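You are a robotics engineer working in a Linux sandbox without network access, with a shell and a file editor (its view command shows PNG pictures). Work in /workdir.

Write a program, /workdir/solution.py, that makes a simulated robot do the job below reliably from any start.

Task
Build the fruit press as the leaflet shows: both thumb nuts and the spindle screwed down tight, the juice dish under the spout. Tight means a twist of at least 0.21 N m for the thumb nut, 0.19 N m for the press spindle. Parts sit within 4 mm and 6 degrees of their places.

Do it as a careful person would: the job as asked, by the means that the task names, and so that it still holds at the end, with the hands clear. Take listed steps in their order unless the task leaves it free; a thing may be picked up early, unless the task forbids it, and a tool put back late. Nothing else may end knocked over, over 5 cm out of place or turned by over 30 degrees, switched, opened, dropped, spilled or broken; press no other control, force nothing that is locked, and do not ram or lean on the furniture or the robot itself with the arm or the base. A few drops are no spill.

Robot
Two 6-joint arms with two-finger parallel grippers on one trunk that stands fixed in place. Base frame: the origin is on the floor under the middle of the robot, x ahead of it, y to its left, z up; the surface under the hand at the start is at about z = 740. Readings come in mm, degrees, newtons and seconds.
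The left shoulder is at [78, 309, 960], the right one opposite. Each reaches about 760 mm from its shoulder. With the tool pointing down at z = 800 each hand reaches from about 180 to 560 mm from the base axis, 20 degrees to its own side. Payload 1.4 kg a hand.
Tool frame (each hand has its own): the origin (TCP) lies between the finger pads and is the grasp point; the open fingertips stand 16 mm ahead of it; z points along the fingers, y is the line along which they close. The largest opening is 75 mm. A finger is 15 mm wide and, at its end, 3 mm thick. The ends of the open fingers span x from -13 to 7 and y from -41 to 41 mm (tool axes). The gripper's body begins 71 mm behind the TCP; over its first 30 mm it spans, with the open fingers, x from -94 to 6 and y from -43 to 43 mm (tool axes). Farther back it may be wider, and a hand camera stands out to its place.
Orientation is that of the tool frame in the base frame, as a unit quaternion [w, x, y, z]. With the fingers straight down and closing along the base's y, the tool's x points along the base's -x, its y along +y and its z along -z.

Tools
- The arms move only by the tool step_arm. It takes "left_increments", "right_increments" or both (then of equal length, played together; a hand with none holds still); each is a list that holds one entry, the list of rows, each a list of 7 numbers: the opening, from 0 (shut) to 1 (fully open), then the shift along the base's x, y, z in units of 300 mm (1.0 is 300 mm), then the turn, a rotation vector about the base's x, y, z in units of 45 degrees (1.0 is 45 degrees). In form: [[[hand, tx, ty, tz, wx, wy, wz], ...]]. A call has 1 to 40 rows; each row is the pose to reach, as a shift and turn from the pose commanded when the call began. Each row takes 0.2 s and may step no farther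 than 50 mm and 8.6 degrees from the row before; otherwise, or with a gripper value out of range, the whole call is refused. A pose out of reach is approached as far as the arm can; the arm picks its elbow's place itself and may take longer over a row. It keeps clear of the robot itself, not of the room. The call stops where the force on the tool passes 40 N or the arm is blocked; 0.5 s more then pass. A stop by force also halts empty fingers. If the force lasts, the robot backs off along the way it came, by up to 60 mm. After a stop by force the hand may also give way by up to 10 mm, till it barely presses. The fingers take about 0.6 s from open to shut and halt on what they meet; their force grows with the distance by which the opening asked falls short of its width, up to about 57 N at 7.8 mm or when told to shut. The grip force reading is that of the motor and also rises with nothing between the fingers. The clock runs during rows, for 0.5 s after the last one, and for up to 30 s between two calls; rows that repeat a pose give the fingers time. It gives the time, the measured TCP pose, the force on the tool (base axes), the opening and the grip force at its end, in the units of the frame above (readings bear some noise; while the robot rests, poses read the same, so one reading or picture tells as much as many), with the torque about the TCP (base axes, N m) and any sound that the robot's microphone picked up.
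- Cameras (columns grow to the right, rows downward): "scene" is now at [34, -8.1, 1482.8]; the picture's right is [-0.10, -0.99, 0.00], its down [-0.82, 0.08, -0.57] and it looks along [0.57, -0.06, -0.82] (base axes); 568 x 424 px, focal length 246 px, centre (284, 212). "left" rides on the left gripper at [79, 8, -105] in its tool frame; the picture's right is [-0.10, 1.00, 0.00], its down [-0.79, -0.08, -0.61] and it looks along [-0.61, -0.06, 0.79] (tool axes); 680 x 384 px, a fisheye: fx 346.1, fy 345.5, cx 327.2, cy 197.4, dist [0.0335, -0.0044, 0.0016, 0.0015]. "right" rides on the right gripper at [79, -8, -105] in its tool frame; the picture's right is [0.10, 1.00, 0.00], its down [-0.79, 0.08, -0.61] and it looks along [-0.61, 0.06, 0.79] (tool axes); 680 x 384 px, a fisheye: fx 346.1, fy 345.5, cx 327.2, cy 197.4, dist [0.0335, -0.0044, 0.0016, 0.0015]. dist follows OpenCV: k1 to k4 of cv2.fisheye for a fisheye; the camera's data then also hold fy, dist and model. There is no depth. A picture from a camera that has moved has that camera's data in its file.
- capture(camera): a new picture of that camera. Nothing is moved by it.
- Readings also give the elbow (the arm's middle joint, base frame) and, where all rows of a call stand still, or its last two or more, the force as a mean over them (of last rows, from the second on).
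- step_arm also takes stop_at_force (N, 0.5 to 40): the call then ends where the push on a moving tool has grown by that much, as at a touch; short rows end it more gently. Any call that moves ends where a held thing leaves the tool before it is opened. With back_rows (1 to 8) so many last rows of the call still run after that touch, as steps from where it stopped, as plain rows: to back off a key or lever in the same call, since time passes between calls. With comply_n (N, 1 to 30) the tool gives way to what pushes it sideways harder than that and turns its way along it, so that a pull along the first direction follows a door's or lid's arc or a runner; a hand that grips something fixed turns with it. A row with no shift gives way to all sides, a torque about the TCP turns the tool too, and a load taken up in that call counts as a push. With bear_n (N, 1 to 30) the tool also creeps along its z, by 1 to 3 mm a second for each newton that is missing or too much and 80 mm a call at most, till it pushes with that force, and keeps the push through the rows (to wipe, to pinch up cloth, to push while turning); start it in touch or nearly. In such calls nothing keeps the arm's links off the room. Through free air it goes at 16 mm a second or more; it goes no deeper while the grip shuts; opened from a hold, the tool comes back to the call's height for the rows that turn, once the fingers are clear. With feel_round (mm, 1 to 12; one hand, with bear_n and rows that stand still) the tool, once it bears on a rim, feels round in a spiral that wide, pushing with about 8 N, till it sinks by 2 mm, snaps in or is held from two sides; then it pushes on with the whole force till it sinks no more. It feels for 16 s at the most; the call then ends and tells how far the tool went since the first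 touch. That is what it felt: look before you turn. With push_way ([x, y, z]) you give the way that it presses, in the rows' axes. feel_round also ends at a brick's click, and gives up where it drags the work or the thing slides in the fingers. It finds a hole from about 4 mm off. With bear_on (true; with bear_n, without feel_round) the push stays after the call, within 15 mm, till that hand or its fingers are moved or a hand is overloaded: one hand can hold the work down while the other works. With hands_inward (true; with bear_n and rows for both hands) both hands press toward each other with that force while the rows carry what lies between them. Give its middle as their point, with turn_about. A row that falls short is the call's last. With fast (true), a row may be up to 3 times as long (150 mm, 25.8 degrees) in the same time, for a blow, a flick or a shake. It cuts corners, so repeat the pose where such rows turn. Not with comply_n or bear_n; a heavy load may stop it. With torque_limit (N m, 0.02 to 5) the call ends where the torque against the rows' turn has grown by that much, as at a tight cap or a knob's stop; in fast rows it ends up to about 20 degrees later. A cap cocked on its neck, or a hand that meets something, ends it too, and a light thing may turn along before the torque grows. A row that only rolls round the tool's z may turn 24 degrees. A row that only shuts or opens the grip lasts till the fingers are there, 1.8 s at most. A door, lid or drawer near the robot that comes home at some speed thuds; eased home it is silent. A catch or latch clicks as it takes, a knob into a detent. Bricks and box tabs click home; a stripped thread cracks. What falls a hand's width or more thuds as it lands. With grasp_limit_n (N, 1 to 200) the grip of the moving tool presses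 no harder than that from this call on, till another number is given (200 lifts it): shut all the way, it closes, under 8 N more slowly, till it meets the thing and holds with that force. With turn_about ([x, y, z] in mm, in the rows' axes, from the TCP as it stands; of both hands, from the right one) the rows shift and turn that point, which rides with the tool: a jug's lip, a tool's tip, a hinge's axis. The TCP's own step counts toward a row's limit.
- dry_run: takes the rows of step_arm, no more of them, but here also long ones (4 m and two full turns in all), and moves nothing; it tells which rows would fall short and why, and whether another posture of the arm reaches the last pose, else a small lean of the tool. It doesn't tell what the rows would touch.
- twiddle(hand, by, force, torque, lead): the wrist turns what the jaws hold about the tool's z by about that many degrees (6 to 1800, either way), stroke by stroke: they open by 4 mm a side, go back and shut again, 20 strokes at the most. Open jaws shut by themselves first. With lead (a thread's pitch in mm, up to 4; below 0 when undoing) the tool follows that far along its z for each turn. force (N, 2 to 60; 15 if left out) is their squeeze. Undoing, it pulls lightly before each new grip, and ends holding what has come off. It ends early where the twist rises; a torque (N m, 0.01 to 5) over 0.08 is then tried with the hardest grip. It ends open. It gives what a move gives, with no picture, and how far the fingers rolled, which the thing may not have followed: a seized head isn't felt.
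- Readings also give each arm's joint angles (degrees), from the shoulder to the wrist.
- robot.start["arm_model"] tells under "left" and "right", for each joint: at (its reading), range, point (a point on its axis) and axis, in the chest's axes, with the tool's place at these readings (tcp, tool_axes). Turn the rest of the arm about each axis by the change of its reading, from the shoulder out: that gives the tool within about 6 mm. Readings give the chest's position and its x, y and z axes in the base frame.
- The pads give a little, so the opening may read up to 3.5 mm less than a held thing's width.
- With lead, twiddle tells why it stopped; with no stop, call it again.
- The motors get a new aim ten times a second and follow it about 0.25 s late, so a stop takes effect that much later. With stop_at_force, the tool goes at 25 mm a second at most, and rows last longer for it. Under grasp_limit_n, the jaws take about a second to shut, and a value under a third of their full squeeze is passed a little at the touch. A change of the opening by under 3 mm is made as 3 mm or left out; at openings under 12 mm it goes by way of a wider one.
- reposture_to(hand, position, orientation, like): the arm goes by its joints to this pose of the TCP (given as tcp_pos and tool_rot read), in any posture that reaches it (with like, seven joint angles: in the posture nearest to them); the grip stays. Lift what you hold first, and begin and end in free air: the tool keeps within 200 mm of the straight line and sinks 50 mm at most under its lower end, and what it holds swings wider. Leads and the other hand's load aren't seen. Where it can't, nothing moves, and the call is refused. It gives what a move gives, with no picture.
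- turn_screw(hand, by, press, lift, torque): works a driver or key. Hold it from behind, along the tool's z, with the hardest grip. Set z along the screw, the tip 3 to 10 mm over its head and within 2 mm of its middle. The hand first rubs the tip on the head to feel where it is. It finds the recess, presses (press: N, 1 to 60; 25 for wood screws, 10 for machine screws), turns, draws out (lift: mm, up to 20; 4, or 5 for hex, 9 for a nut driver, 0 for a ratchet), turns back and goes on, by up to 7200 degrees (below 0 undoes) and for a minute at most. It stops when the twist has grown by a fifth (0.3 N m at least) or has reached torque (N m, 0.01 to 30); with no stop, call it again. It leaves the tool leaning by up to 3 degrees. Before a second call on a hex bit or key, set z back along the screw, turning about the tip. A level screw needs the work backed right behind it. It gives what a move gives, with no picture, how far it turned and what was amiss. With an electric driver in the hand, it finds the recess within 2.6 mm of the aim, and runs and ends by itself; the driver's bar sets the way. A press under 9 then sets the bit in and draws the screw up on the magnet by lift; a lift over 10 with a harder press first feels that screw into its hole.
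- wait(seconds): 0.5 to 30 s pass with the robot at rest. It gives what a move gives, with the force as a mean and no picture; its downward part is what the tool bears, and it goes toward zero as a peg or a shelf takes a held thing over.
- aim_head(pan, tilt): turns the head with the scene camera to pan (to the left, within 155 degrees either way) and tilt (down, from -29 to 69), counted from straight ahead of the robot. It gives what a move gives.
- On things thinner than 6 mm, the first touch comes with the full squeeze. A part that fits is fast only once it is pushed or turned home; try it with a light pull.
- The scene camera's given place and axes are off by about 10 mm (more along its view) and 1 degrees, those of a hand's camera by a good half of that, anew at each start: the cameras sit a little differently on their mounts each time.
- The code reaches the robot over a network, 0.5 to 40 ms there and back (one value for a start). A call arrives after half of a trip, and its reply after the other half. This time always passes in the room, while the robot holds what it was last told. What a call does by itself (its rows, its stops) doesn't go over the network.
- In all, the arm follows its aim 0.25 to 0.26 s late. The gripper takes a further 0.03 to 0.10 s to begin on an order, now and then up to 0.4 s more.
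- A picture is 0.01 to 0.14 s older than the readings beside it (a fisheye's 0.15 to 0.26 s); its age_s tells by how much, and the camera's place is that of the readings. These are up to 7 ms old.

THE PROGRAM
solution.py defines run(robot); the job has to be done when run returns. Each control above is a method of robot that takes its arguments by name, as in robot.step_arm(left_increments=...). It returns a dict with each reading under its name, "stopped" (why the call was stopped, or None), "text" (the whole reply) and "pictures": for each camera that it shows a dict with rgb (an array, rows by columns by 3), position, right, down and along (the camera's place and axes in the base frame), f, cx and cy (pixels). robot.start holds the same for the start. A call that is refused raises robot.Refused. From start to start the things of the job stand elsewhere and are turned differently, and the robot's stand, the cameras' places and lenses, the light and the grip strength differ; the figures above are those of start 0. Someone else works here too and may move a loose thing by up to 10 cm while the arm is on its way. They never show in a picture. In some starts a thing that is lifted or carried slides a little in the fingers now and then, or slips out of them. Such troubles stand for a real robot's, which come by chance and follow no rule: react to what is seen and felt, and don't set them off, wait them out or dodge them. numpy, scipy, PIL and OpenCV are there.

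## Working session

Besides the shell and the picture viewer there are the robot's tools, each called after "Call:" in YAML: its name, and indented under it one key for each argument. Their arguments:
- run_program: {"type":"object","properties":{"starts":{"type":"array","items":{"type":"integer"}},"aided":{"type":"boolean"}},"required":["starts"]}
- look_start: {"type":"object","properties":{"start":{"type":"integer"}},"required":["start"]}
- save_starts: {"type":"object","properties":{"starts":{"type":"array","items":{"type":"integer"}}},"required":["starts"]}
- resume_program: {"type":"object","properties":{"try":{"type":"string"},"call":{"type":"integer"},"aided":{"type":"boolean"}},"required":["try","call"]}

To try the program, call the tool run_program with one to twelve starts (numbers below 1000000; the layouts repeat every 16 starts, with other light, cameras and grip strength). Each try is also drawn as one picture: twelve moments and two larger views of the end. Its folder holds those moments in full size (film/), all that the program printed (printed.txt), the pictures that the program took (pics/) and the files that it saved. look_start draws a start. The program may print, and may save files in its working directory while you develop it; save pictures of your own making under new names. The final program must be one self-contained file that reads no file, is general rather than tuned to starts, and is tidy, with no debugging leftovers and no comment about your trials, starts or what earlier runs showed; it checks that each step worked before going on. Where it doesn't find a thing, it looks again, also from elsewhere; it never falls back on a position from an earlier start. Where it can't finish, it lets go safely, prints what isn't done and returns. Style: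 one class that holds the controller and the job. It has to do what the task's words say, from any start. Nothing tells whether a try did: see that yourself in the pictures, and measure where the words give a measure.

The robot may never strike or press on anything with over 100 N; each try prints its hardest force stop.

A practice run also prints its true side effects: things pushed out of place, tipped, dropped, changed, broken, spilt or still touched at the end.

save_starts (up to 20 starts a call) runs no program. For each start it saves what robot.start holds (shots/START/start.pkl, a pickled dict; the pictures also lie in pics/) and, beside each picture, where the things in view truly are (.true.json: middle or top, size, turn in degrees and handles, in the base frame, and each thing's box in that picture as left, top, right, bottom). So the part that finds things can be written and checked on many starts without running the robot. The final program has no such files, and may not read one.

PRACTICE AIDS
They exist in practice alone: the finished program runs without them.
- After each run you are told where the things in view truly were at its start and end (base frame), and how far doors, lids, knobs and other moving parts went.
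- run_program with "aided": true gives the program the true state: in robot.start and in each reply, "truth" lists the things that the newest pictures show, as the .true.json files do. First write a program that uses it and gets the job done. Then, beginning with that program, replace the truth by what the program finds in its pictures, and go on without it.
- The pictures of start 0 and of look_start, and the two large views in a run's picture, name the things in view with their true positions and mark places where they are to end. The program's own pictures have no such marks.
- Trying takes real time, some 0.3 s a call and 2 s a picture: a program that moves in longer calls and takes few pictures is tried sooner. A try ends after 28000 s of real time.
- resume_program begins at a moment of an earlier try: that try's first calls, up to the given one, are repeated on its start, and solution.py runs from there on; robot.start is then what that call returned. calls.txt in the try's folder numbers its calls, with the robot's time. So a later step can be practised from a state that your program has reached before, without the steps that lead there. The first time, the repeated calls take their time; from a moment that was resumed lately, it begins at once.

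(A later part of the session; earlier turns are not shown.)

```bash
cd /workdir && ls && wc -l src/* tools/* dev/* && cat src/a_geom.py src/b_arm.py
```

```text
dev
pics
runs
shots
solution.py
src
start0
tools
view
   89 src/a_geom.py
   75 src/b_arm.py
  339 src/c_vision.py
   52 src/d_parts.py
  293 src/e_robot.py
   52 tools/ba.py
   31 tools/ba2.py
   78 tools/base0.py
   17 tools/cam.py
   11 tools/crop.py
   16 tools/devlib.py
   27 tools/dv.py
   18 tools/fm.py
   15 tools/kin0.py
   20 tools/kin1.py
   43 tools/kin2.py
   39 tools/kin3.py
   72 tools/kin4.py
   11 tools/lay.py
    6 tools/mk.py
   15 tools/mont.py
   35 tools/pm.py
    8 tools/t.py
   28 dev/collect.py
 1390 total
import itertools
from types import SimpleNamespace

import cv2
import numpy as np
from scipy.spatial import ConvexHull
from scipy.spatial.distance import cdist
from scipy.spatial.transform import Rotation

# ---------------------------------------------------------------------------
# Poses: 4 x 4 matrices, lengths in mm, angles in degrees
# ---------------------------------------------------------------------------
UP = np.array([0.0, 0.0, 1.0])


def unit(v):
    v = np.asarray(v, float)
    return v / (np.linalg.norm(v, axis=-1, keepdims=True) + 1e-12)


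def pose(point=(0, 0, 0), axes=None):
    result = np.eye(4)
    result[:3, 3] = point
    if axes is not None:
        result[:3, :3] = axes
    return result


def shift(x=0.0, y=0.0, z=0.0):
    return pose((x, y, z))


def spin(axis, degrees):
    """A turn about the x (0), y (1) or z (2) axis."""
    c, s = np.cos(np.radians(degrees)), np.sin(np.radians(degrees))
    i, j = (axis + 1) % 3, (axis + 2) % 3
    result = np.eye(4)
    result[i, i], result[i, j], result[j, i], result[j, j] = c, -s, s, c
    return result


def inverse(t):
    return pose(-t[:3, :3].T @ t[:3, 3], t[:3, :3].T)


def apply(t, points):
    return np.asarray(points, float) @ t[:3, :3].T + t[:3, 3]


def nudge(t, step):
    """Shift t by step[:3] and turn it about its own origin by step[3:] (base axes)."""
    turn = cv2.Rodrigues(np.radians(np.asarray(step[3:], float)))[0]
    return pose(t[:3, 3] + step[:3], turn @ t[:3, :3])


def offset(a, b):
    """The step with which nudge takes a to b."""
    turn = Rotation.from_matrix(b[:3, :3] @ a[:3, :3].T).as_rotvec(degrees=True)
    return np.concatenate([b[:3, 3] - a[:3, 3], turn])


def lever(arm):
    """Turns a step about one point into the same motion about a point arm away."""
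    result = np.eye(6)
    result[:3, 3:] = np.radians(np.cross(np.eye(3), arm)).T
    return result


def wrap(degrees):
    return (degrees + 180.0) % 360.0 - 180.0


def bearing(v):
    return float(np.degrees(np.arctan2(v[1], v[0])))


def flat(degrees):
    return np.array([np.cos(np.radians(degrees)), np.sin(np.radians(degrees)), 0.0])


def lean(t):
    """The angle between a pose's z axis and the vertical."""
    return float(np.degrees(np.arccos(np.clip(t[2, 2], -1, 1))))


def tool(point, heading, tilt):
    """Fingers closing level, leaning by tilt from straight down towards heading."""
    return pose(point) @ spin(2, heading) @ spin(1, 180 - tilt)

# ---------------------------------------------------------------------------
# The arms: kinematics, and their bulk as balls (x, y, z, radius)
# ---------------------------------------------------------------------------
JOINT_LOW = np.array([-148.0, -88.0, 2.0, -88.0, 2.0, -118.0])
JOINT_HIGH = np.array([173.0, 118.0, 175.0, 88.0, 178.0, 118.0])
JOINT_PLAY = np.array([0.13, 0.0, 0.0, 0.0, 0.06, 0.06])
FLANGE = shift(166.3, 0, -44) @ spin(1, 90)
WIDEST = 75.0


def links(side, q):
    """The poses of the forearm, of the wrist and of the tool; side is 1 for the left arm."""
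    upper = shift(60, 300 * side, 960) @ spin(2, -side * q[0]) @ shift(20) @ spin(1, q[1])
    fore = upper @ shift(z=264) @ spin(1, q[2] - 90)
    wrist = fore @ shift(245, 0, 60) @ spin(1, q[3])
    hand = wrist @ shift(74) @ spin(2, side * (q[4] - 90)) @ spin(0, -side * q[5])
    return fore, wrist, hand @ FLANGE


def forward(side, q):
    return links(side, q)[2]


def joints_for(side, t):
    """The joint angles that put the tool at t, or None where the arm is too short."""
    wrist = apply(t, (-44, 0, -166.3)) - (60, 300 * side, 960)
    swing = bearing(wrist)
    axes = (spin(2, -swing) @ t)[:3, :3]
    yaw, pitch = np.arcsin(np.clip(axes[1, 2], -1, 1)), np.arctan2(-axes[2, 2], axes[0, 2])
    x = np.hypot(wrist[0], wrist[1]) - 20 - 74 * np.cos(pitch)
    z = wrist[2] + 74 * np.sin(pitch)
    bend = (264 ** 2 + x * x + z * z - 245 ** 2 - 60 ** 2) / (2 * 264 * np.hypot(x, z))
    if abs(bend) > 1:
        return None
    upper = np.arctan2(x, z) - np.arccos(bend)
    fore = np.arctan2(60, 245) - np.arctan2(z - 264 * np.cos(upper), x - 264 * np.sin(upper))
    upper, fore, pitch, yaw = np.degrees([upper, fore, pitch, yaw])
    across = axes[:, 1] @ (spin(1, pitch) @ spin(2, yaw))[:3, :3]
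    return np.array([-side * swing, upper, 90 + fore - upper, pitch - fore, 90 + side * yaw,
                     -side * bearing(across[1:])])


def slack(q):
    """How many degrees a posture is from the nearest limit or from a stretched elbow."""
    if q is None:
        return -np.inf
    return min((q - JOINT_LOW).min(), (JOINT_HIGH - q).min(), (q[2] - 18) / 2)


def string(a, b, count):
    return np.linspace(a, b, count)


FINGER_BALLS = np.vstack([
    string((7 - r, r, z, r), (back + r, r, z, r), count)
    for z, r, back, count in ((14, 2.0, -6, 3), (9, 2.4, -11, 4), (3, 2.9, -17, 4), (-4, 3.5, -23, 5),
                              (-12, 4.5, -31, 5), (-22, 6.5, -41, 5), (-34, 9, -53, 5),
                              (-48, 12, -72, 5), (-62, 13, -92, 5))])
BODY_BALLS = np.vstack([string((x, -30, -86, 24), (x, 30, -86, 24), 3) for x in (-76, -44, -12)]
                       + [string((-44, 0, -115, 38), (-44, 0, -166, 38), 3),
                          string((5, 0, -121, 14), (65, 0, -121, 14), 4), [(91, 0, -121, 23)]])
WRIST_BALLS = string((0, 0, 0, 45), (60, 0, 0, 42), 2)
FOREARM_BALLS = string((0, 0, 20, 50), (205, 0, 60, 40), 5)


def moved_balls(balls, t):
    return np.column_stack([apply(t, balls[:, :3]), balls[:, 3]])


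def arm_balls(side, q, opening):
    fore, wrist, hand = links(side, q)
    finger = FINGER_BALLS + (0, opening / 2, 0, 0)
    gripper = np.vstack([finger, finger * (1, -1, 1, 1), BODY_BALLS])
    return np.vstack([moved_balls(gripper, hand), moved_balls(WRIST_BALLS, wrist),
                      moved_balls(FOREARM_BALLS, fore)])
```

```bash
cd /workdir && cat src/c_vision.py src/d_parts.py
```

```text
# ---------------------------------------------------------------------------
# Shapes: edge samples for matching, convex solids for hiding and for clearance
# ---------------------------------------------------------------------------
ANY, GREEN, BRIGHT, ORANGE, YELLOW, DARK, GREY, WOOD = range(8)
CUES = np.array([[0, 0, 0], [-1.6, 1.6, 0], [.33, .34, .33], [1.2, .2, -1.1], [.3, .7, -1.1],
                 [-.33, -.34, -.33], [-1.5, 0, 1.9], [1.6, -1.9, 0]], np.float32)


def samples(points, tangents, inward, face_a, face_b, cue, crease):
    """Rows of point, tangent, side where the cue is high, two face normals, cue, crease."""
    count = len(points)
    parts = [np.broadcast_to(p, (count, 3)) for p in (points, tangents, inward, face_a, face_b)]
    return np.hstack(parts + [np.full((count, 1), cue), np.full((count, 1), crease)])


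def line(a, b, inward, face_a, face_b, cue, crease=1, gap=5.0):
    a, b = np.asarray(a, float), np.asarray(b, float)
    count = max(1, int(round(np.linalg.norm(b - a) / gap)))
    along = (np.arange(count)[:, None] + 0.5) / count
    return samples(a + along * (b - a), unit(b - a), inward, face_a, face_b, cue, crease)


def circle(centre, radius, cue, count=24, face=UP):
    """A level circle on a face, with the cue high inside it."""
    out = np.array([flat(360 * (k + 0.5) / count) for k in range(count)])
    return shape([samples(centre + radius * out, np.cross(UP, out), -out, face, face, cue, 1)])


def shape(edges=(), solids=()):
    return SimpleNamespace(edges=np.vstack([np.zeros((0, 17)), *edges]), solids=list(solids))


def solid(corners, cue=ANY):
    planes = np.unique(ConvexHull(corners).equations.round(6), axis=0)
    return planes, cue


def join(*shapes):
    return shape([s.edges for s in shapes], [x for s in shapes for x in s.solids])


def placed(thing, t):
    edges = thing.edges.copy()
    edges[:, :15] = (edges[:, :15].reshape(-1, 3) @ t[:3, :3].T).reshape(-1, 15)
    edges[:, :3] += t[:3, 3]
    return shape([edges], [(planes @ inverse(t), cue) for planes, cue in thing.solids])


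def prism(outline, low, high, cue, top_cue=None, gap=5.0, taper=1.0):
    """An upright convex prism; with top_cue the near edges of its top count as well."""
    outline = np.asarray(outline, float)
    foot = np.column_stack([outline * taper, np.full(len(outline), float(low))])
    head = np.column_stack([outline, np.full(len(outline), float(high))])
    walls = unit(np.cross(np.roll(head, -1, 0) - head, head - foot))
    edges = []
    for k, wall in enumerate(walls):
        if cue is not None:
            edges += [line(head[k], head[k + 1 - len(head)], -wall - UP, wall, UP, cue, 0, gap),
                      line(foot[k], foot[k + 1 - len(foot)], UP - wall, wall, -UP, cue, 0, gap),
                      line(foot[k], head[k], -wall - walls[k - 1], wall, walls[k - 1], cue, 0, gap)]
        if top_cue is not None:
            edges.append(line(head[k], head[k + 1 - len(head)], -wall, wall, UP, top_cue, 1, gap))
    return shape(edges, [solid(np.vstack([foot, head]), ANY if cue is None else cue)])


def box(x0, x1, y0, y1, low, high, cue, **options):
    return prism([(x0, y0), (x1, y0), (x1, y1), (x0, y1)], low, high, cue, **options)


def polygon(radius, sides):
    return radius * np.array([flat(360 * (k + 0.5) / sides)[:2] for k in range(sides)])


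def cylinder(radius, low, high, cue, at=(0, 0), sides=24, **options):
    outline = polygon(radius * 2 / (1 + np.cos(np.pi / sides)), sides)
    return placed(prism(outline, low, high, cue, **options), shift(*at))


def stacked(solids):
    planes = np.vstack([p for p, _ in solids]).astype(np.float32)
    return planes, np.cumsum([0] + [len(p) for p, _ in solids[:-1]])


def crossings(solids, eye, points, grow):
    """Where the rays from eye (0) to points (1) enter and leave each solid."""
    planes, starts = stacked(solids)
    slope = (points - eye).astype(np.float32) @ planes[:, :3].T
    slope[np.abs(slope) < 1e-6] = 1e-6
    at = (grow - planes[:, :3] @ eye - planes[:, 3]).astype(np.float32) / slope
    enter = np.maximum.reduceat(np.where(slope < 0, at, -np.inf), starts, axis=1)
    leave = np.minimum.reduceat(np.where(slope > 0, at, np.inf), starts, axis=1)
    return enter, leave


def hidden(solids, balls, eye, points):
    """Which points the solids or the balls hide from the eye."""
    way, centres = points - eye, balls[:, :3] - eye
    length = np.linalg.norm(way, axis=1, keepdims=True)
    along = way / length @ centres.T
    nearest = np.clip(along, 0, length)
    squares = (centres ** 2).sum(axis=1) - 2 * along * nearest + nearest ** 2
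    result = (squares < (balls[:, 3] + 1.0) ** 2).any(axis=1)
    if solids and len(points):
        enter, leave = crossings(solids, eye, points, 1.0)
        result |= ((enter < leave) & (enter < 1) & (leave > 0)).any(axis=1)
    return result


def gaps(stack, balls):
    """The distance of each ball from the nearest of the stacked solids."""
    planes, starts = stack
    heights = balls[:, :3].astype(np.float32) @ planes[:, :3].T + planes[:, 3]
    return np.maximum.reduceat(heights, starts, axis=1).min(axis=1) - balls[:, 3]


# ---------------------------------------------------------------------------
# Pictures: projection and the fitting of shapes to edges
# ---------------------------------------------------------------------------
def make_view(picture, place):
    rgb = np.asarray(picture["rgb"], np.float32)
    lens = [picture["f"], picture.get("fy", picture["f"]), picture["cx"], picture["cy"]]
    return SimpleNamespace(rgb=rgb, soft=cv2.GaussianBlur(rgb, (0, 0), 0.7), place=place,
                           lens=np.array(lens, float), dist=picture.get("dist"), slopes={},
                           cover=np.zeros((0, 4)))


def project(view, points):
    local = (points - view.place[:3, 3]) @ view.place[:3, :3]
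    if view.dist is None:
        scale = 1 / np.maximum(local[..., 2], 1e-3)
    else:
        radius = np.hypot(local[..., 0], local[..., 1]) + 1e-9
        angle = np.arctan2(radius, local[..., 2])
        scale = angle * np.polyval([*view.dist[::-1], 1], np.minimum(angle, 1.4) ** 2) / radius
    return local[..., :2] * scale[..., None] * view.lens[:2] + view.lens[2:]


def rays(view, pixels):
    plane = (np.asarray(pixels, float) - view.lens[2:]) / view.lens[:2]
    radius = np.linalg.norm(plane, axis=-1, keepdims=True) + 1e-9
    angle = np.arctan(radius)
    if view.dist is not None:
        for _ in range(5):
            angle = radius / np.polyval([*view.dist[::-1], 1], angle ** 2)
    local = np.concatenate([plane / radius * np.sin(angle), np.cos(angle)], axis=-1)
    return local @ view.place[:3, :3].T


def on_level(view, pixels, height):
    """The points at that height which the pixels show."""
    way, eye = rays(view, pixels), view.place[:3, 3]
    return eye + way * (height - eye[2]) / np.minimum(way[..., 2:], -0.02)


def in_picture(view, pixels, margin=4):
    size = np.array(view.rgb.shape[1::-1])
    return ((pixels > margin) & (pixels < size - 1 - margin)).all(axis=-1)


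def pick(image, pixels):
    grid = np.asarray(pixels, np.float32).reshape(len(pixels), -1, 2)
    values = cv2.remap(image, grid, None, cv2.INTER_LINEAR, borderMode=cv2.BORDER_REPLICATE)
    return values.reshape(*pixels.shape[:-1], *image.shape[2:])


def visible_edges(view, thing, t, others=()):
    """Indices of the edge samples of a thing at pose t that the view shows."""
    eye = apply(inverse(t), view.place[:3, 3])
    edges = thing.edges
    towards = unit(eye - edges[:, :3])
    front_a = (towards * edges[:, 9:12]).sum(1) > 0
    front_b = (towards * edges[:, 12:15]).sum(1) > 0
    index = np.flatnonzero(np.where(edges[:, 16] > 0, front_a & front_b, front_a ^ front_b))
    index = index[np.abs((towards[index] * edges[index, 3:6]).sum(1)) < 0.97]
    index = index[in_picture(view, project(view, apply(t, edges[index, :3])))]
    if thing.solids and len(index):
        inward = edges[index, 6:9]
        inward = unit(inward - towards[index] * (inward * towards[index]).sum(1, keepdims=True))
        near = edges[index, :3] + towards[index] * 2.5 - inward * 0.8 * (edges[index, 16:] == 0)
        enter, leave = crossings(thing.solids, eye, near, -0.4)
        hit, cues = enter < leave, np.array([cue for _, cue in thing.solids])
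        alike = (cues == edges[index, 15:16]) & (cues != ANY) & (edges[index, 16:] == 0)
        index = index[~(hit & ((enter < 1) | alike)).any(axis=1)]
    points = apply(t, edges[index, :3] + towards[index] * 3)
    return index[~hidden(others, view.cover, view.place[:3, 3], points)]


def edge_frames(view, edges, t):
    """Pixels of edge samples, and their normals pointing to where the cue is high."""
    here = project(view, apply(t, edges[:, :3]))
    along = unit(project(view, apply(t, edges[:, :3] + 0.2 * edges[:, 3:6])) - here)
    across = along[:, ::-1] * [1, -1]
    inward = project(view, apply(t, edges[:, :3] + 0.2 * edges[:, 6:9])) - here
    return here, across * np.where((across * inward).sum(1) < 0, -1, 1)[:, None]


def contrast(slope, level, cues):
    """How strongly colour slopes answer their cues; 0.5 is a clear edge."""
    cues = cues.astype(int)
    value = np.einsum("nkc,nc->nk", slope, CUES[cues])
    value = np.where((cues == ANY)[:, None], np.sqrt((slope ** 2).mean(axis=2)) * 0.8, value)
    value = np.maximum(value, 0) / (level + 25.0)
    return value / (value + 0.03)


def edge_peaks(view, pixels, normals, cues, reach):
    """Offsets and strengths of the edges that cross each normal."""
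    steps = np.arange(-reach - 2, reach + 3, dtype=np.float32)
    grid = pixels[:, None] + steps[:, None] * normals[:, None]
    beside = normals[:, None, ::-1] * [1.3, -1.3]
    profile = sum(pick(view.soft, grid + k * beside) for k in (-1, 0, 1)) / 3
    level = profile.mean(axis=(1, 2))[:, None]
    strength = contrast((profile[:, 2:] - profile[:, :-2]) / 2, level, cues)
    raw = strength / (1 - strength)
    left, middle, right = raw[:, :-2], raw[:, 1:-1], raw[:, 2:]
    peak = (middle > left) & (middle >= right) & (strength[:, 1:-1] > 0.2)
    fine = 0.5 * (left - right) / np.minimum(left + right - 2 * middle, -1e-9)
    return steps[2:-2] + np.where(peak, fine, 0), np.where(peak, strength[:, 1:-1], 0)


def pixel_rates(view, points, origin):
    """Pixel motion of points for each of the six entries of a step about origin."""
    here = project(view, points)
    rates = np.stack([(project(view, points + 0.05 * e) - here) / 0.05 for e in np.eye(3)], axis=2)
    turning = np.radians(np.cross(np.eye(3)[None], (points - origin)[:, None]))
    return np.concatenate([rates, np.einsum("nij,nkj->nik", rates, turning)], axis=2)


def match_edges(view, thing, t, others, reach):
    index = visible_edges(view, thing, t, others)
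    if len(index) < 3:
        return None
    edges = thing.edges[index]
    pixels, normals = edge_frames(view, edges, t)
    places, strengths = edge_peaks(view, pixels, normals, edges[:, 15], reach)
    rates = np.einsum("ni,nij->nj", normals, pixel_rates(view, apply(t, edges[:, :3]), t[:3, 3]))
    return SimpleNamespace(view=view, index=index, pixels=pixels, normals=normals, places=places,
                           strengths=strengths, rates=rates)


def nearest_peaks(match, expected, width):
    miss = match.places - expected[:, None]
    merit = match.strengths ** 2 / (1 + (miss / width) ** 2) ** 2
    best = np.arange(len(miss)), merit.argmax(axis=1)
    return miss[best], merit[best], match.strengths[best]


def fit(views, thing, start, spread, others=(), reach=6, prior=None):
    """Move a thing's pose until its edges lie on those in the views.

    spread is the covariance of the pose around prior (start, if left out). The result has
    the pose, its covariance, and the share and the count of edge samples that were found.
    """
    prior = start if prior is None else prior
    stiffness = np.linalg.inv(spread)
    t, result = start, SimpleNamespace(pose=start, spread=spread, share=0.0, count=0, matches=[])
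    for widths in ((reach * .7, reach * .5, reach * .35, reach * .25), (2, 1.5, 1.2, 1), (1, .9, .9)):
        matches = [match_edges(v, thing, t, others, int(np.ceil(widths[0] / .7)) + 1) for v in views]
        matches = [m for m in matches if m]
        if not matches:
            break
        step, pull = np.zeros(6), offset(t, prior)
        for width in widths:
            normal, push, found = stiffness.copy(), stiffness @ (pull - step), []
            for m in matches:
                miss, merit, strength = nearest_peaks(m, m.rates @ step, max(width, 0.9))
                weight = merit * 3 / (1 + len(miss) / 60)
                normal += m.rates.T @ (m.rates * weight[:, None])
                push += m.rates.T @ (miss * weight)
                found.append((np.abs(miss) < 1.2) & (strength > 0.3))
            step += np.linalg.solve(normal, push)
        t, found = nudge(t, step), np.concatenate(found)
        result = SimpleNamespace(pose=t, spread=np.linalg.inv(normal), share=found.mean(),
                                 count=int(found.sum()), matches=matches)
    return result


def gradients(view, blur):
    """Colour slopes along columns and rows, and the brightness, after blurring."""
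    if blur not in view.slopes:
        smooth = cv2.GaussianBlur(view.rgb, (0, 0), blur)
        view.slopes[blur] = (*(cv2.Sobel(smooth, -1, 1 - k, k) * blur / 6.5 for k in (0, 1)),
                             cv2.blur(view.rgb.mean(axis=2), (11, 11)))
    return view.slopes[blur]


def search(view, thing, start, steps, others=(), gap=1.7, most=160):
    """How well the thing's edges are found after each of the steps from start, gap pixels apart."""
    index = visible_edges(view, thing, start, others)
    if len(index) < 6:
        return np.zeros(len(steps))
    edges = thing.edges[index[np.linspace(0, len(index) - 1, min(most, len(index))).astype(int)]]
    _, normals = edge_frames(view, edges, start)
    arms = edges[:, :3] @ start[:3, :3].T
    turns = Rotation.from_rotvec(steps[:, 3:], degrees=True).as_matrix()
    grid = project(view, ((arms @ turns.transpose(0, 2, 1)).transpose(1, 0, 2) + start[:3, 3] + steps[:, :3]))
    across, down, level = gradients(view, max(1.3, round(0.45 * gap)))
    slope = pick(across, grid) * normals[:, :1, None] + pick(down, grid) * normals[:, 1:, None]
    merit = contrast(slope, pick(level, grid), edges[:, 15])
    return np.where(in_picture(view, grid, 1), merit, 0.15).mean(axis=0)


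def locate(views, thing, start, spread, others=(), tries=3):
    """As fit, but first search the whole range that spread allows, from coarse to fine."""
    best, centre, scope = None, start, spread
    for _ in range(3):
        match = next(filter(None, (match_edges(v, thing, centre, others, 1) for v in views)), None)
        if match is None:
            return best or fit(views, thing, start, spread, others)
        root = np.linalg.cholesky(scope)
        _, sizes, ways = np.linalg.svd(match.rates @ root / np.sqrt(len(match.rates)), full_matrices=False)
        gap = 1.7
        while np.prod(2 * np.floor(2.8 * sizes / gap) + 1) > 12000:
            gap *= 1.1
        ticks = [np.arange(-n, n + 1) * gap / max(s, 1e-6) for s, n in zip(sizes, np.floor(2.8 * sizes / gap))]
        draws = np.array(list(itertools.product(*ticks)))
        draws = draws[np.linalg.norm(draws, axis=1) < 3.2]
        steps = draws @ ways @ root.T
        merit = np.mean([search(v, thing, centre, steps, others, gap) for v in views], axis=0)
        merit -= 0.002 * (draws ** 2).sum(axis=1)
        for _ in range(tries * (1 + (gap > 2.5))):
            if merit.max() > -1:
                top = merit.argmax()
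                result = fit(views, thing, nudge(centre, steps[top]), spread, others, 3 + gap, start)
                best = result if best is None or result.share > best.share else best
                merit[np.linalg.norm((draws - draws[top]) * sizes, axis=1) < 1.8 * gap] = -2
        if gap < 2.2:
            break
        root = root @ ways.T * np.minimum(1, 0.55 * gap / np.maximum(sizes, 1e-6))
        centre, scope = best.pose, root @ root.T
    return best


def given_place(picture):
    axes = np.column_stack([picture["right"], picture["down"], picture["along"]])
    return pose(picture["position"], Rotation.from_matrix(axes).as_matrix())


# ---------------------------------------------------------------------------
# The things. The press has its origin in the middle of the slotted block's top, with x
# pointing away from the spout; every other part has it in the middle of its underside.
# ---------------------------------------------------------------------------
TABLE = -72.0
BOARD = -58.4
POST_Y, SHOULDER, STUD_TOP = 106.2, 92.8, 121.0
SLOT_RADIUS = 50.55


def finger_shape(opening):
    edges, face = [], unit((0.5, 0, -1))
    for side in (-1, 1):
        for a, b, inward, gap in (((-55, 2.8, -40), (-14.3, 0.1, 5), (0, 1, 0), 3),
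                                  ((6.9, 3.0, 15.8), (6.9, 7.8, -11.2), (0, -1, 0), 2.3),
                                  ((6.9, 7.8, -11.2), (7, 21.6, -45), (0, -1, 0), 3),
                                  ((6.9, 0.1, 15.8), (6.9, 2.2, 15.8), (0, 0, -1), 0.7)):
            a, b = (np.add([a, b], (0, opening / 2, 0)) * (1, side, 1))
            edges.append(line(a, b, np.multiply(inward, (1, side, 1)), face, face, DARK, 1, gap))
    return shape(edges)


def press_shape():
    parts = []
    slot = [line((59.93, -16, 0), (59.93, 16, 0), (-1, 0, 0), UP, UP, BRIGHT, 1, 6.4)]
    corners = np.array([(45.83, -11.62, 0), (55.27, -11.62, 0), (55.27, 11.62, 0), (45.83, 11.62, 0)])
    for a, b in zip(corners, np.roll(corners, -1, 0)):
        inward = unit(np.cross(UP, b - a))
        slot += [line(a - 0.78 * UP, b - 0.78 * UP, inward, inward + UP, UP, DARK, 1, 5.5),
                 line(a - 0.78 * inward, b - 0.78 * inward, inward, -inward - UP, UP, DARK, 1, 5.5)]
    parts += [placed(shape(slot), spin(2, 36 * k)) for k in range(10)]
    gutter = circle(-5.57 * UP, 68.67, DARK, 60)
    gutter.edges = gutter.edges[np.r_[0:28, 32:60]]
    parts += [gutter, cylinder(72.26, -18.57, -5.57, GREEN, sides=48, gap=20),
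              prism(polygon(63.0, 10), -5.57, -0.8, None), cylinder(39.5, BOARD, -18.57, GREEN, gap=7),
              box(-10.82, 10.82, -118.34, 118.34, BOARD, -45.48, GREEN, gap=6.3),
              box(-88.36, -66, -8.72, 8.72, -19.61, -9.67, GREEN, gap=9),
              box(-146.2, 73.8, -125, 125, TABLE, BOARD, None)]
    corners = np.array([(-146.2, -125, BOARD), (73.8, -125, BOARD), (73.8, 125, BOARD), (-146.2, 125, BOARD)])
    for a, b in zip(corners, np.roll(corners, -1, 0)):
        inward = unit(np.cross(UP, b - a))
        parts.append(shape([line(a, b, inward, -inward, UP, WOOD, 0, 15)]))
    for y in (-POST_Y, POST_Y):
        parts += [cylinder(6.86, -45.48, SHOULDER, ANY, (0, y), sides=16, gap=8),
                  cylinder(3.55, SHOULDER, STUD_TOP, ANY, (0, y), sides=12)]
    return join(*parts)


PRESS = press_shape()
SURROUNDINGS = join(box(0, 1200, -900, 900, -200, TABLE, None), box(-300, 165, -700, 700, -200, 85, None))
```

```bash
cd /workdir && cat src/e_robot.py
```

```text
class Trouble(Exception):
    """A step did not go as planned."""


def scatter(*sizes):
    return np.diag(np.square(sizes).astype(float))


OFFSETS, MOUNT, DRIFT = slice(0, 6), slice(6, 12), slice(12, 18)
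DRIFT_SIZES = np.array([0.7, 0.7, 0.7, 0.25, 0.25, 0.25])


class FruitPress:
    """The controller of both arms, and the job.

    A Kalman filter holds where the press stands and, for each arm, the offsets of its joint
    readings, the error of its camera's mount and a small drift that fades as the arm moves.
    All poses in the methods are true ones as far as that filter knows them.
    """

    def __init__(self, robot):
        self.robot = robot
        self.state = np.zeros(40)
        self.spread = scatter(15, 15, 2, 2, *2 * [2, 2, 2, 2.5, 2, 2.5, 5, 4, 6, .6, .6, .6, *DRIFT_SIZES])
        self.left, self.right = self.arms = [
            SimpleNamespace(name=name, side=side, part=np.arange(18) + first, play=np.zeros(6), joints=None,
                            load=None, grip=None, asked=robot.start[name + "_opening"])
            for name, side, first in (("left", 1, 4), ("right", -1, 22))]
        self.things = {}
        self.note(robot.start)
        for arm in self.arms:
            arm.command = arm.joints.copy()
            arm.mount = inverse(forward(arm.side, arm.joints)) @ given_place(robot.start["pictures"][arm.name])

    # -- readings and calibration -------------------------------------------------------------
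    def note(self, reply):
        self.reading = reply
        for arm in self.arms:
            w, x, y, z = reply[arm.name + "_tool_rot"]
            arm.opening = reply[arm.name + "_opening"]
            self.note_pose(arm, pose(reply[arm.name + "_tcp_pos"], Rotation.from_quat([x, y, z, w]).as_matrix()),
                           np.delete(np.array(reply[arm.name + "_joint angles"], float), 2))
        return reply

    def note_pose(self, arm, read, listed):
        joints = joints_for(arm.side, read)
        if joints is None or np.abs(joints - listed).max() > 2:
            joints = listed
        if arm.joints is not None:
            arm.play = np.clip(arm.play - (joints - arm.joints), -JOINT_PLAY, JOINT_PLAY)
            keep, drift = np.exp(-np.abs(joints - arm.joints).max() / 25), arm.part[DRIFT]
            self.state[drift] *= keep
            self.spread[drift] *= keep
            self.spread[:, drift] *= keep
            self.spread[drift, drift] += (1 - keep ** 2) * DRIFT_SIZES ** 2
        arm.joints = joints

    def press(self, state=None):
        state = self.state if state is None else state
        return shift(*state[:3]) @ spin(2, state[3])

    def hand(self, arm, state=None):
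        errors = (self.state if state is None else state)[arm.part]
        return nudge(forward(arm.side, arm.joints + arm.play + errors[OFFSETS]), errors[DRIFT])

    def camera(self, arm, state=None):
        errors = (self.state if state is None else state)[arm.part]
        return self.hand(arm, state) @ nudge(arm.mount, errors[MOUNT])

    def posture(self, arm):
        return arm.joints + arm.play + self.state[arm.part[OFFSETS]]

    def balls(self, arm):
        return arm_balls(arm.side, self.posture(arm), arm.opening)

    def look(self, arm):
        """A picture from the hand's camera, taken at rest."""
        for _ in range(3):
            before = forward(arm.side, arm.joints)
            picture = self.robot.capture(camera=arm.name)["pictures"][arm.name]
            self.note_pose(arm, given_place(picture) @ inverse(arm.mount), arm.joints)
            if np.abs(offset(before, forward(arm.side, arm.joints))).max() < 0.45:
                break
            self.note(self.robot.wait(seconds=0.5))
        return self.view_of(arm, picture)

    def view_of(self, arm, picture):
        view = make_view(picture, self.camera(arm))
        balls = np.vstack([self.balls(a) for a in self.arms])
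        view.arm = arm
        view.cover = balls[np.linalg.norm(balls[:, :3] - view.place[:3, 3], axis=1) > balls[:, 3] + 25]
        return view

    def learn(self, view, thing, where, noise, others=(), least=0.55):
        """Fit a thing whose pose where(state) the filter predicts, and correct the filter by it."""
        def seen(state):
            return view.place @ inverse(self.camera(view.arm, state)) @ where(state)

        start = seen(self.state)
        rates = np.column_stack([offset(start, seen(self.state + 0.01 * e)) * 100 for e in np.eye(40)])
        spread = rates @ self.spread @ rates.T + noise
        result = locate([view], thing, start, spread, others)
        if result.share < least or result.count < 30:
            return False
        gain = self.spread @ rates.T @ np.linalg.inv(spread)
        miss, before = offset(start, result.pose), self.state.copy()
        for _ in range(2):
            self.state = before + gain @ miss
            miss = offset(seen(self.state), result.pose) + rates @ (self.state - before)
        self.spread += gain @ (result.spread - spread) @ gain.T
        view.place = where(self.state) @ inverse(result.pose) @ view.place
        return True

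    def learn_fingers(self, view):
        view.cover, cover = view.cover[:0], view.cover
        found = self.learn(view, finger_shape(view.arm.opening), lambda state: self.hand(view.arm, state),
                           scatter(.5, .3, .6, .4, .4, .4), least=0.7)
        view.place, view.cover = self.camera(view.arm), cover
        return found

    def learn_press(self, view, others=()):
        return self.learn(view, PRESS, self.press, scatter(.2, .2, .2, .1, .1, .1), others)

    # -- moving ---------------------------------------------------------------------------------
    def posture_for(self, arm, t):
        return joints_for(arm.side, nudge(t, -self.state[arm.part[DRIFT]]))

    def send(self, arm, postures, openings=None, **options):
        """Play postures as rows, taking up the joints' play; tells why it stopped, if it did."""
        openings = np.broadcast_to(arm.asked if openings is None else openings, len(postures))
        play, last, motors = arm.play, self.posture(arm), []
        for q in postures:
            if q is None:
                raise Trouble("a pose is out of reach")
            play = np.where(np.abs(q - last) > 0.03, -np.sign(q - last) * JOINT_PLAY, play)
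            motors.append(q - play - self.state[arm.part[OFFSETS]])
            last = np.where(np.abs(q - last) > 0.03, q, last)
        for first in range(0, len(motors), 40):
            origin, batch = forward(arm.side, arm.command), slice(first, first + 40)
            rows = [[float(np.clip(opening / WIDEST, 0, 1)),
                     *(offset(origin, forward(arm.side, q)) / (300, 300, 300, 45, 45, 45)).tolist()]
                    for q, opening in zip(motors[batch], openings[batch])]
            reply = self.note(self.robot.step_arm(**{arm.name + "_increments": [rows]}, **options))
            arm.command, arm.asked = motors[batch][-1], openings[batch][-1]
            if reply["stopped"]:
                arm.command = arm.joints.copy()
                return reply["stopped"]
        return None

    def line_to(self, arm, start, goal, pace):
        """Postures along a straight line, pace mm (and a third as many degrees) apart."""
        step = offset(start, goal)
        count = np.ceil(max(np.linalg.norm(step[:3]) / pace, np.linalg.norm(step[3:]) / min(pace / 3, 7), 1))
        return [self.posture_for(arm, nudge(start, step * k / count)) for k in np.arange(count) + 1]

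    def glide(self, arm, goal, pace=10.0, **options):
        return self.send(arm, self.line_to(arm, self.hand(arm), goal, pace), **options)

    def jaws(self, arm, opening, **options):
        row = [float(np.clip(opening / WIDEST, 0, 1)), 0, 0, 0, 0, 0, 0]
        self.note(self.robot.step_arm(**{arm.name + "_increments": [[row] * 2]}, **options))
        arm.asked = opening

    def obstacles(self, *skip):
        solids = placed(SURROUNDINGS, shift(z=self.state[2])).solids + placed(PRESS, self.press()).solids
        for thing in self.things.values():
            if thing.pose is not None and not any(thing is s for s in (*skip, self.left.load, self.right.load)):
                solids += placed(thing.shape, thing.pose).solids
        return solids

    def roomer(self, arm, solids, opening=None, loaded=True):
        """A function that tells how much room a posture leaves around the arm and its load."""
        other = self.right if arm is self.left else self.left
        planes, others = stacked(solids), self.balls(other)[-len(BODY_BALLS) - 50:]
        opening = max(arm.asked, arm.opening) if opening is None else opening
        load = np.zeros((0, 4))
        if loaded and arm.load is not None:
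            points = apply(arm.grip, arm.load.shape.edges[:, :3])
            load = np.column_stack([points, np.zeros(len(points))])[::1 + len(points) // 80]

        def room(q):
            if slack(q) < 0:
                return -np.inf
            balls = np.vstack([arm_balls(arm.side, q, opening), moved_balls(load, forward(arm.side, q))])
            apart = cdist(balls[:, :3], others[:, :3]) - balls[:, 3:] - others[:, 3] - 15
            return min((gaps(planes, balls) - 0.15 * balls[:, 3]).min(), apart.min())
        return room

    def spaced(self, arm, corners, pace):
        """Postures through the corners, with the tool at most pace mm a row and eased at both ends."""
        fine = np.vstack([np.linspace(a, b, 12)[:-1] for a, b in zip(corners, corners[1:])] + [corners[-1]])
        tools = [forward(arm.side, q) for q in fine]
        steps = np.array([offset(a, b) for a, b in zip(tools, tools[1:])])
        rows = np.maximum.reduce([np.linalg.norm(steps[:, :3], axis=1) / pace,
                                  np.linalg.norm(steps[:, 3:], axis=1) / min(pace / 4, 7),
                                  np.abs(np.diff(fine, axis=0)).max(axis=1) / 10]) + 1e-6
        marks = np.concatenate([[0], np.cumsum(rows)])
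        shares = np.ones(int(marks[-1]) + 4)
        shares[[0, -2, -1]] = 0.5, 0.4, 0.1
        at = np.cumsum(shares) / shares.sum() * marks[-1]
        return np.column_stack([np.interp(at, marks, column) for column in fine.T])

    def route(self, arm, goal, room):
        start = self.posture(arm)
        ends = np.array([room(start), room(goal)])
        tools = np.array([forward(arm.side, q)[:3, 3] for q in (start, goal)])

        def free(q):
            away = np.linalg.norm(tools - forward(arm.side, q)[:3, 3], axis=1)
            return room(q) > min(14, *(ends + 0.15 * away - 1.5))

        random = np.random.default_rng(0)
        for attempt in range(400):
            size = min(attempt / 4, 35)
            lifts = (random.normal(size=(2, 6)) * (0.3, 0.5, 0.5, 0.5, 0.4, 0.3) - (0, 1, 0, 0, 0, 0)) * size
            shares = np.sort(random.random(2)) if attempt % 2 else np.array([0.05, 0.95])
            corners = [start, *(start + shares[:, None] * (goal - start) + lifts), goal]
            path = self.spaced(arm, corners, 12)
            if all(free(q) for q in path[random.permutation(len(path))]):
                return corners
        raise Trouble("no free way for the %s arm" % arm.name)

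    def travel(self, arm, goal, opening=None, skip=()):
        """Go round the obstacles to a pose."""
        goal = self.posture_for(arm, goal)
        if goal is None:
            raise Trouble("a pose is out of reach")
        widest = max(arm.opening, arm.asked if opening is None else opening)
        corners = self.route(arm, goal, self.roomer(arm, self.obstacles(*skip), widest))
        path = self.spaced(arm, corners, 40 if arm.load is None else 30)
        if self.send(arm, [*path, goal], opening):
            raise Trouble("the %s arm was stopped on its way" % arm.name)

    def park(self, arm):
        self.travel(arm, tool((290, 370 * arm.side, 1030), 0, 15))

    # -- looking --------------------------------------------------------------------------------
    def lookout(self, arm, point, distance, heading, slant):
        """The tool pose from which the camera sees point, slant degrees off straight down."""
        t = tool((0, 0, 0), heading, slant - 24)
        way = np.sin(np.radians(slant)) * flat(heading) - np.cos(np.radians(slant)) * UP
        t[:3, 3] = point - distance * way - apply(t, arm.mount[:3, 3])
        return t

    def facing(self, arm, point):
        return bearing(np.asarray(point)[:2] - (60, 300 * arm.side))

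    def go_look(self, arm, points, distance, swing=0.0, slant=40.0, skip=()):
        """Take a picture of the points from as near to the wished side as room and sight allow."""
        points = np.atleast_2d(points)
        middle, solids = points.mean(axis=0), self.obstacles(*skip)
        room = self.roomer(arm, self.obstacles(), WIDEST if arm.load is None else None)
        cover = self.balls(self.right if arm is self.left else self.left)
        best, least = None, np.inf
        for turn, tip, more in sorted(itertools.product(range(-90, 91, 15), range(-30, 41, 10), (0, 50, 110)),
                                      key=lambda c: abs(c[0]) + 1.5 * abs(c[1]) + 0.4 * c[2]):
            cost = abs(turn) + 1.5 * abs(tip) + 0.4 * more
            if cost > least:
                break
            t = self.lookout(arm, middle, distance + more, self.facing(arm, middle) + swing + turn, slant + tip)
            q = joints_for(arm.side, t)
            if slack(q) > 7 and room(q) > 15:
                cost += 200 * hidden(solids, cover, apply(t, arm.mount[:3, 3]), points).mean()
                if cost < least:
                    best, least = t, cost
        if best is None:
            raise Trouble("no place to look from")
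        self.travel(arm, best, WIDEST if arm.load is None else None)
        return self.look(arm)

    def find_press(self):
        for arm in self.arms:
            self.learn_fingers(self.view_of(arm, self.robot.start["pictures"][arm.name]))
        for arm in self.arms:
            self.send(arm, self.spaced(arm, [self.posture(arm), self.posture_for(
                arm, tool((290, 370 * arm.side, 1030), 0, 15))], 40), WIDEST)
        self.note(self.robot.aim_head(pan=0, tilt=55))
        picture = self.robot.capture(camera="scene")["pictures"]["scene"]
        view = make_view(picture, given_place(picture))
        green = (view.soft[..., 1] - view.soft[..., 0]) / (view.soft.mean(axis=2) + 20)
        row, column = np.unravel_index(cv2.GaussianBlur(np.minimum(green, 0.3), (0, 0), 7).argmax(), green.shape)
        middle = on_level(view, (column, row), 803) + 8 * UP
        fits = [locate([view], PRESS, shift(*middle) @ spin(2, yaw), scatter(9, 9, 9, 1, 1, 6), tries=1)
                for yaw in range(0, 360, 15)]
        best = max(fits, key=lambda f: f.count)
        self.state[:4] = *best.pose[:2, 3], 811, bearing(best.pose[:, 0])
        return best, fits

    def calibrate(self, arm):
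        for swing, slant, distance in ((0, 45, 300), (-35, 35, 260), (35, 60, 240), (0, 65, 230), (25, 35, 260)):
            view = self.go_look(arm, self.press()[:3, 3] + 3 * UP, distance, swing * arm.side, slant)
            self.learn_fingers(view)
            self.learn_press(view)
```

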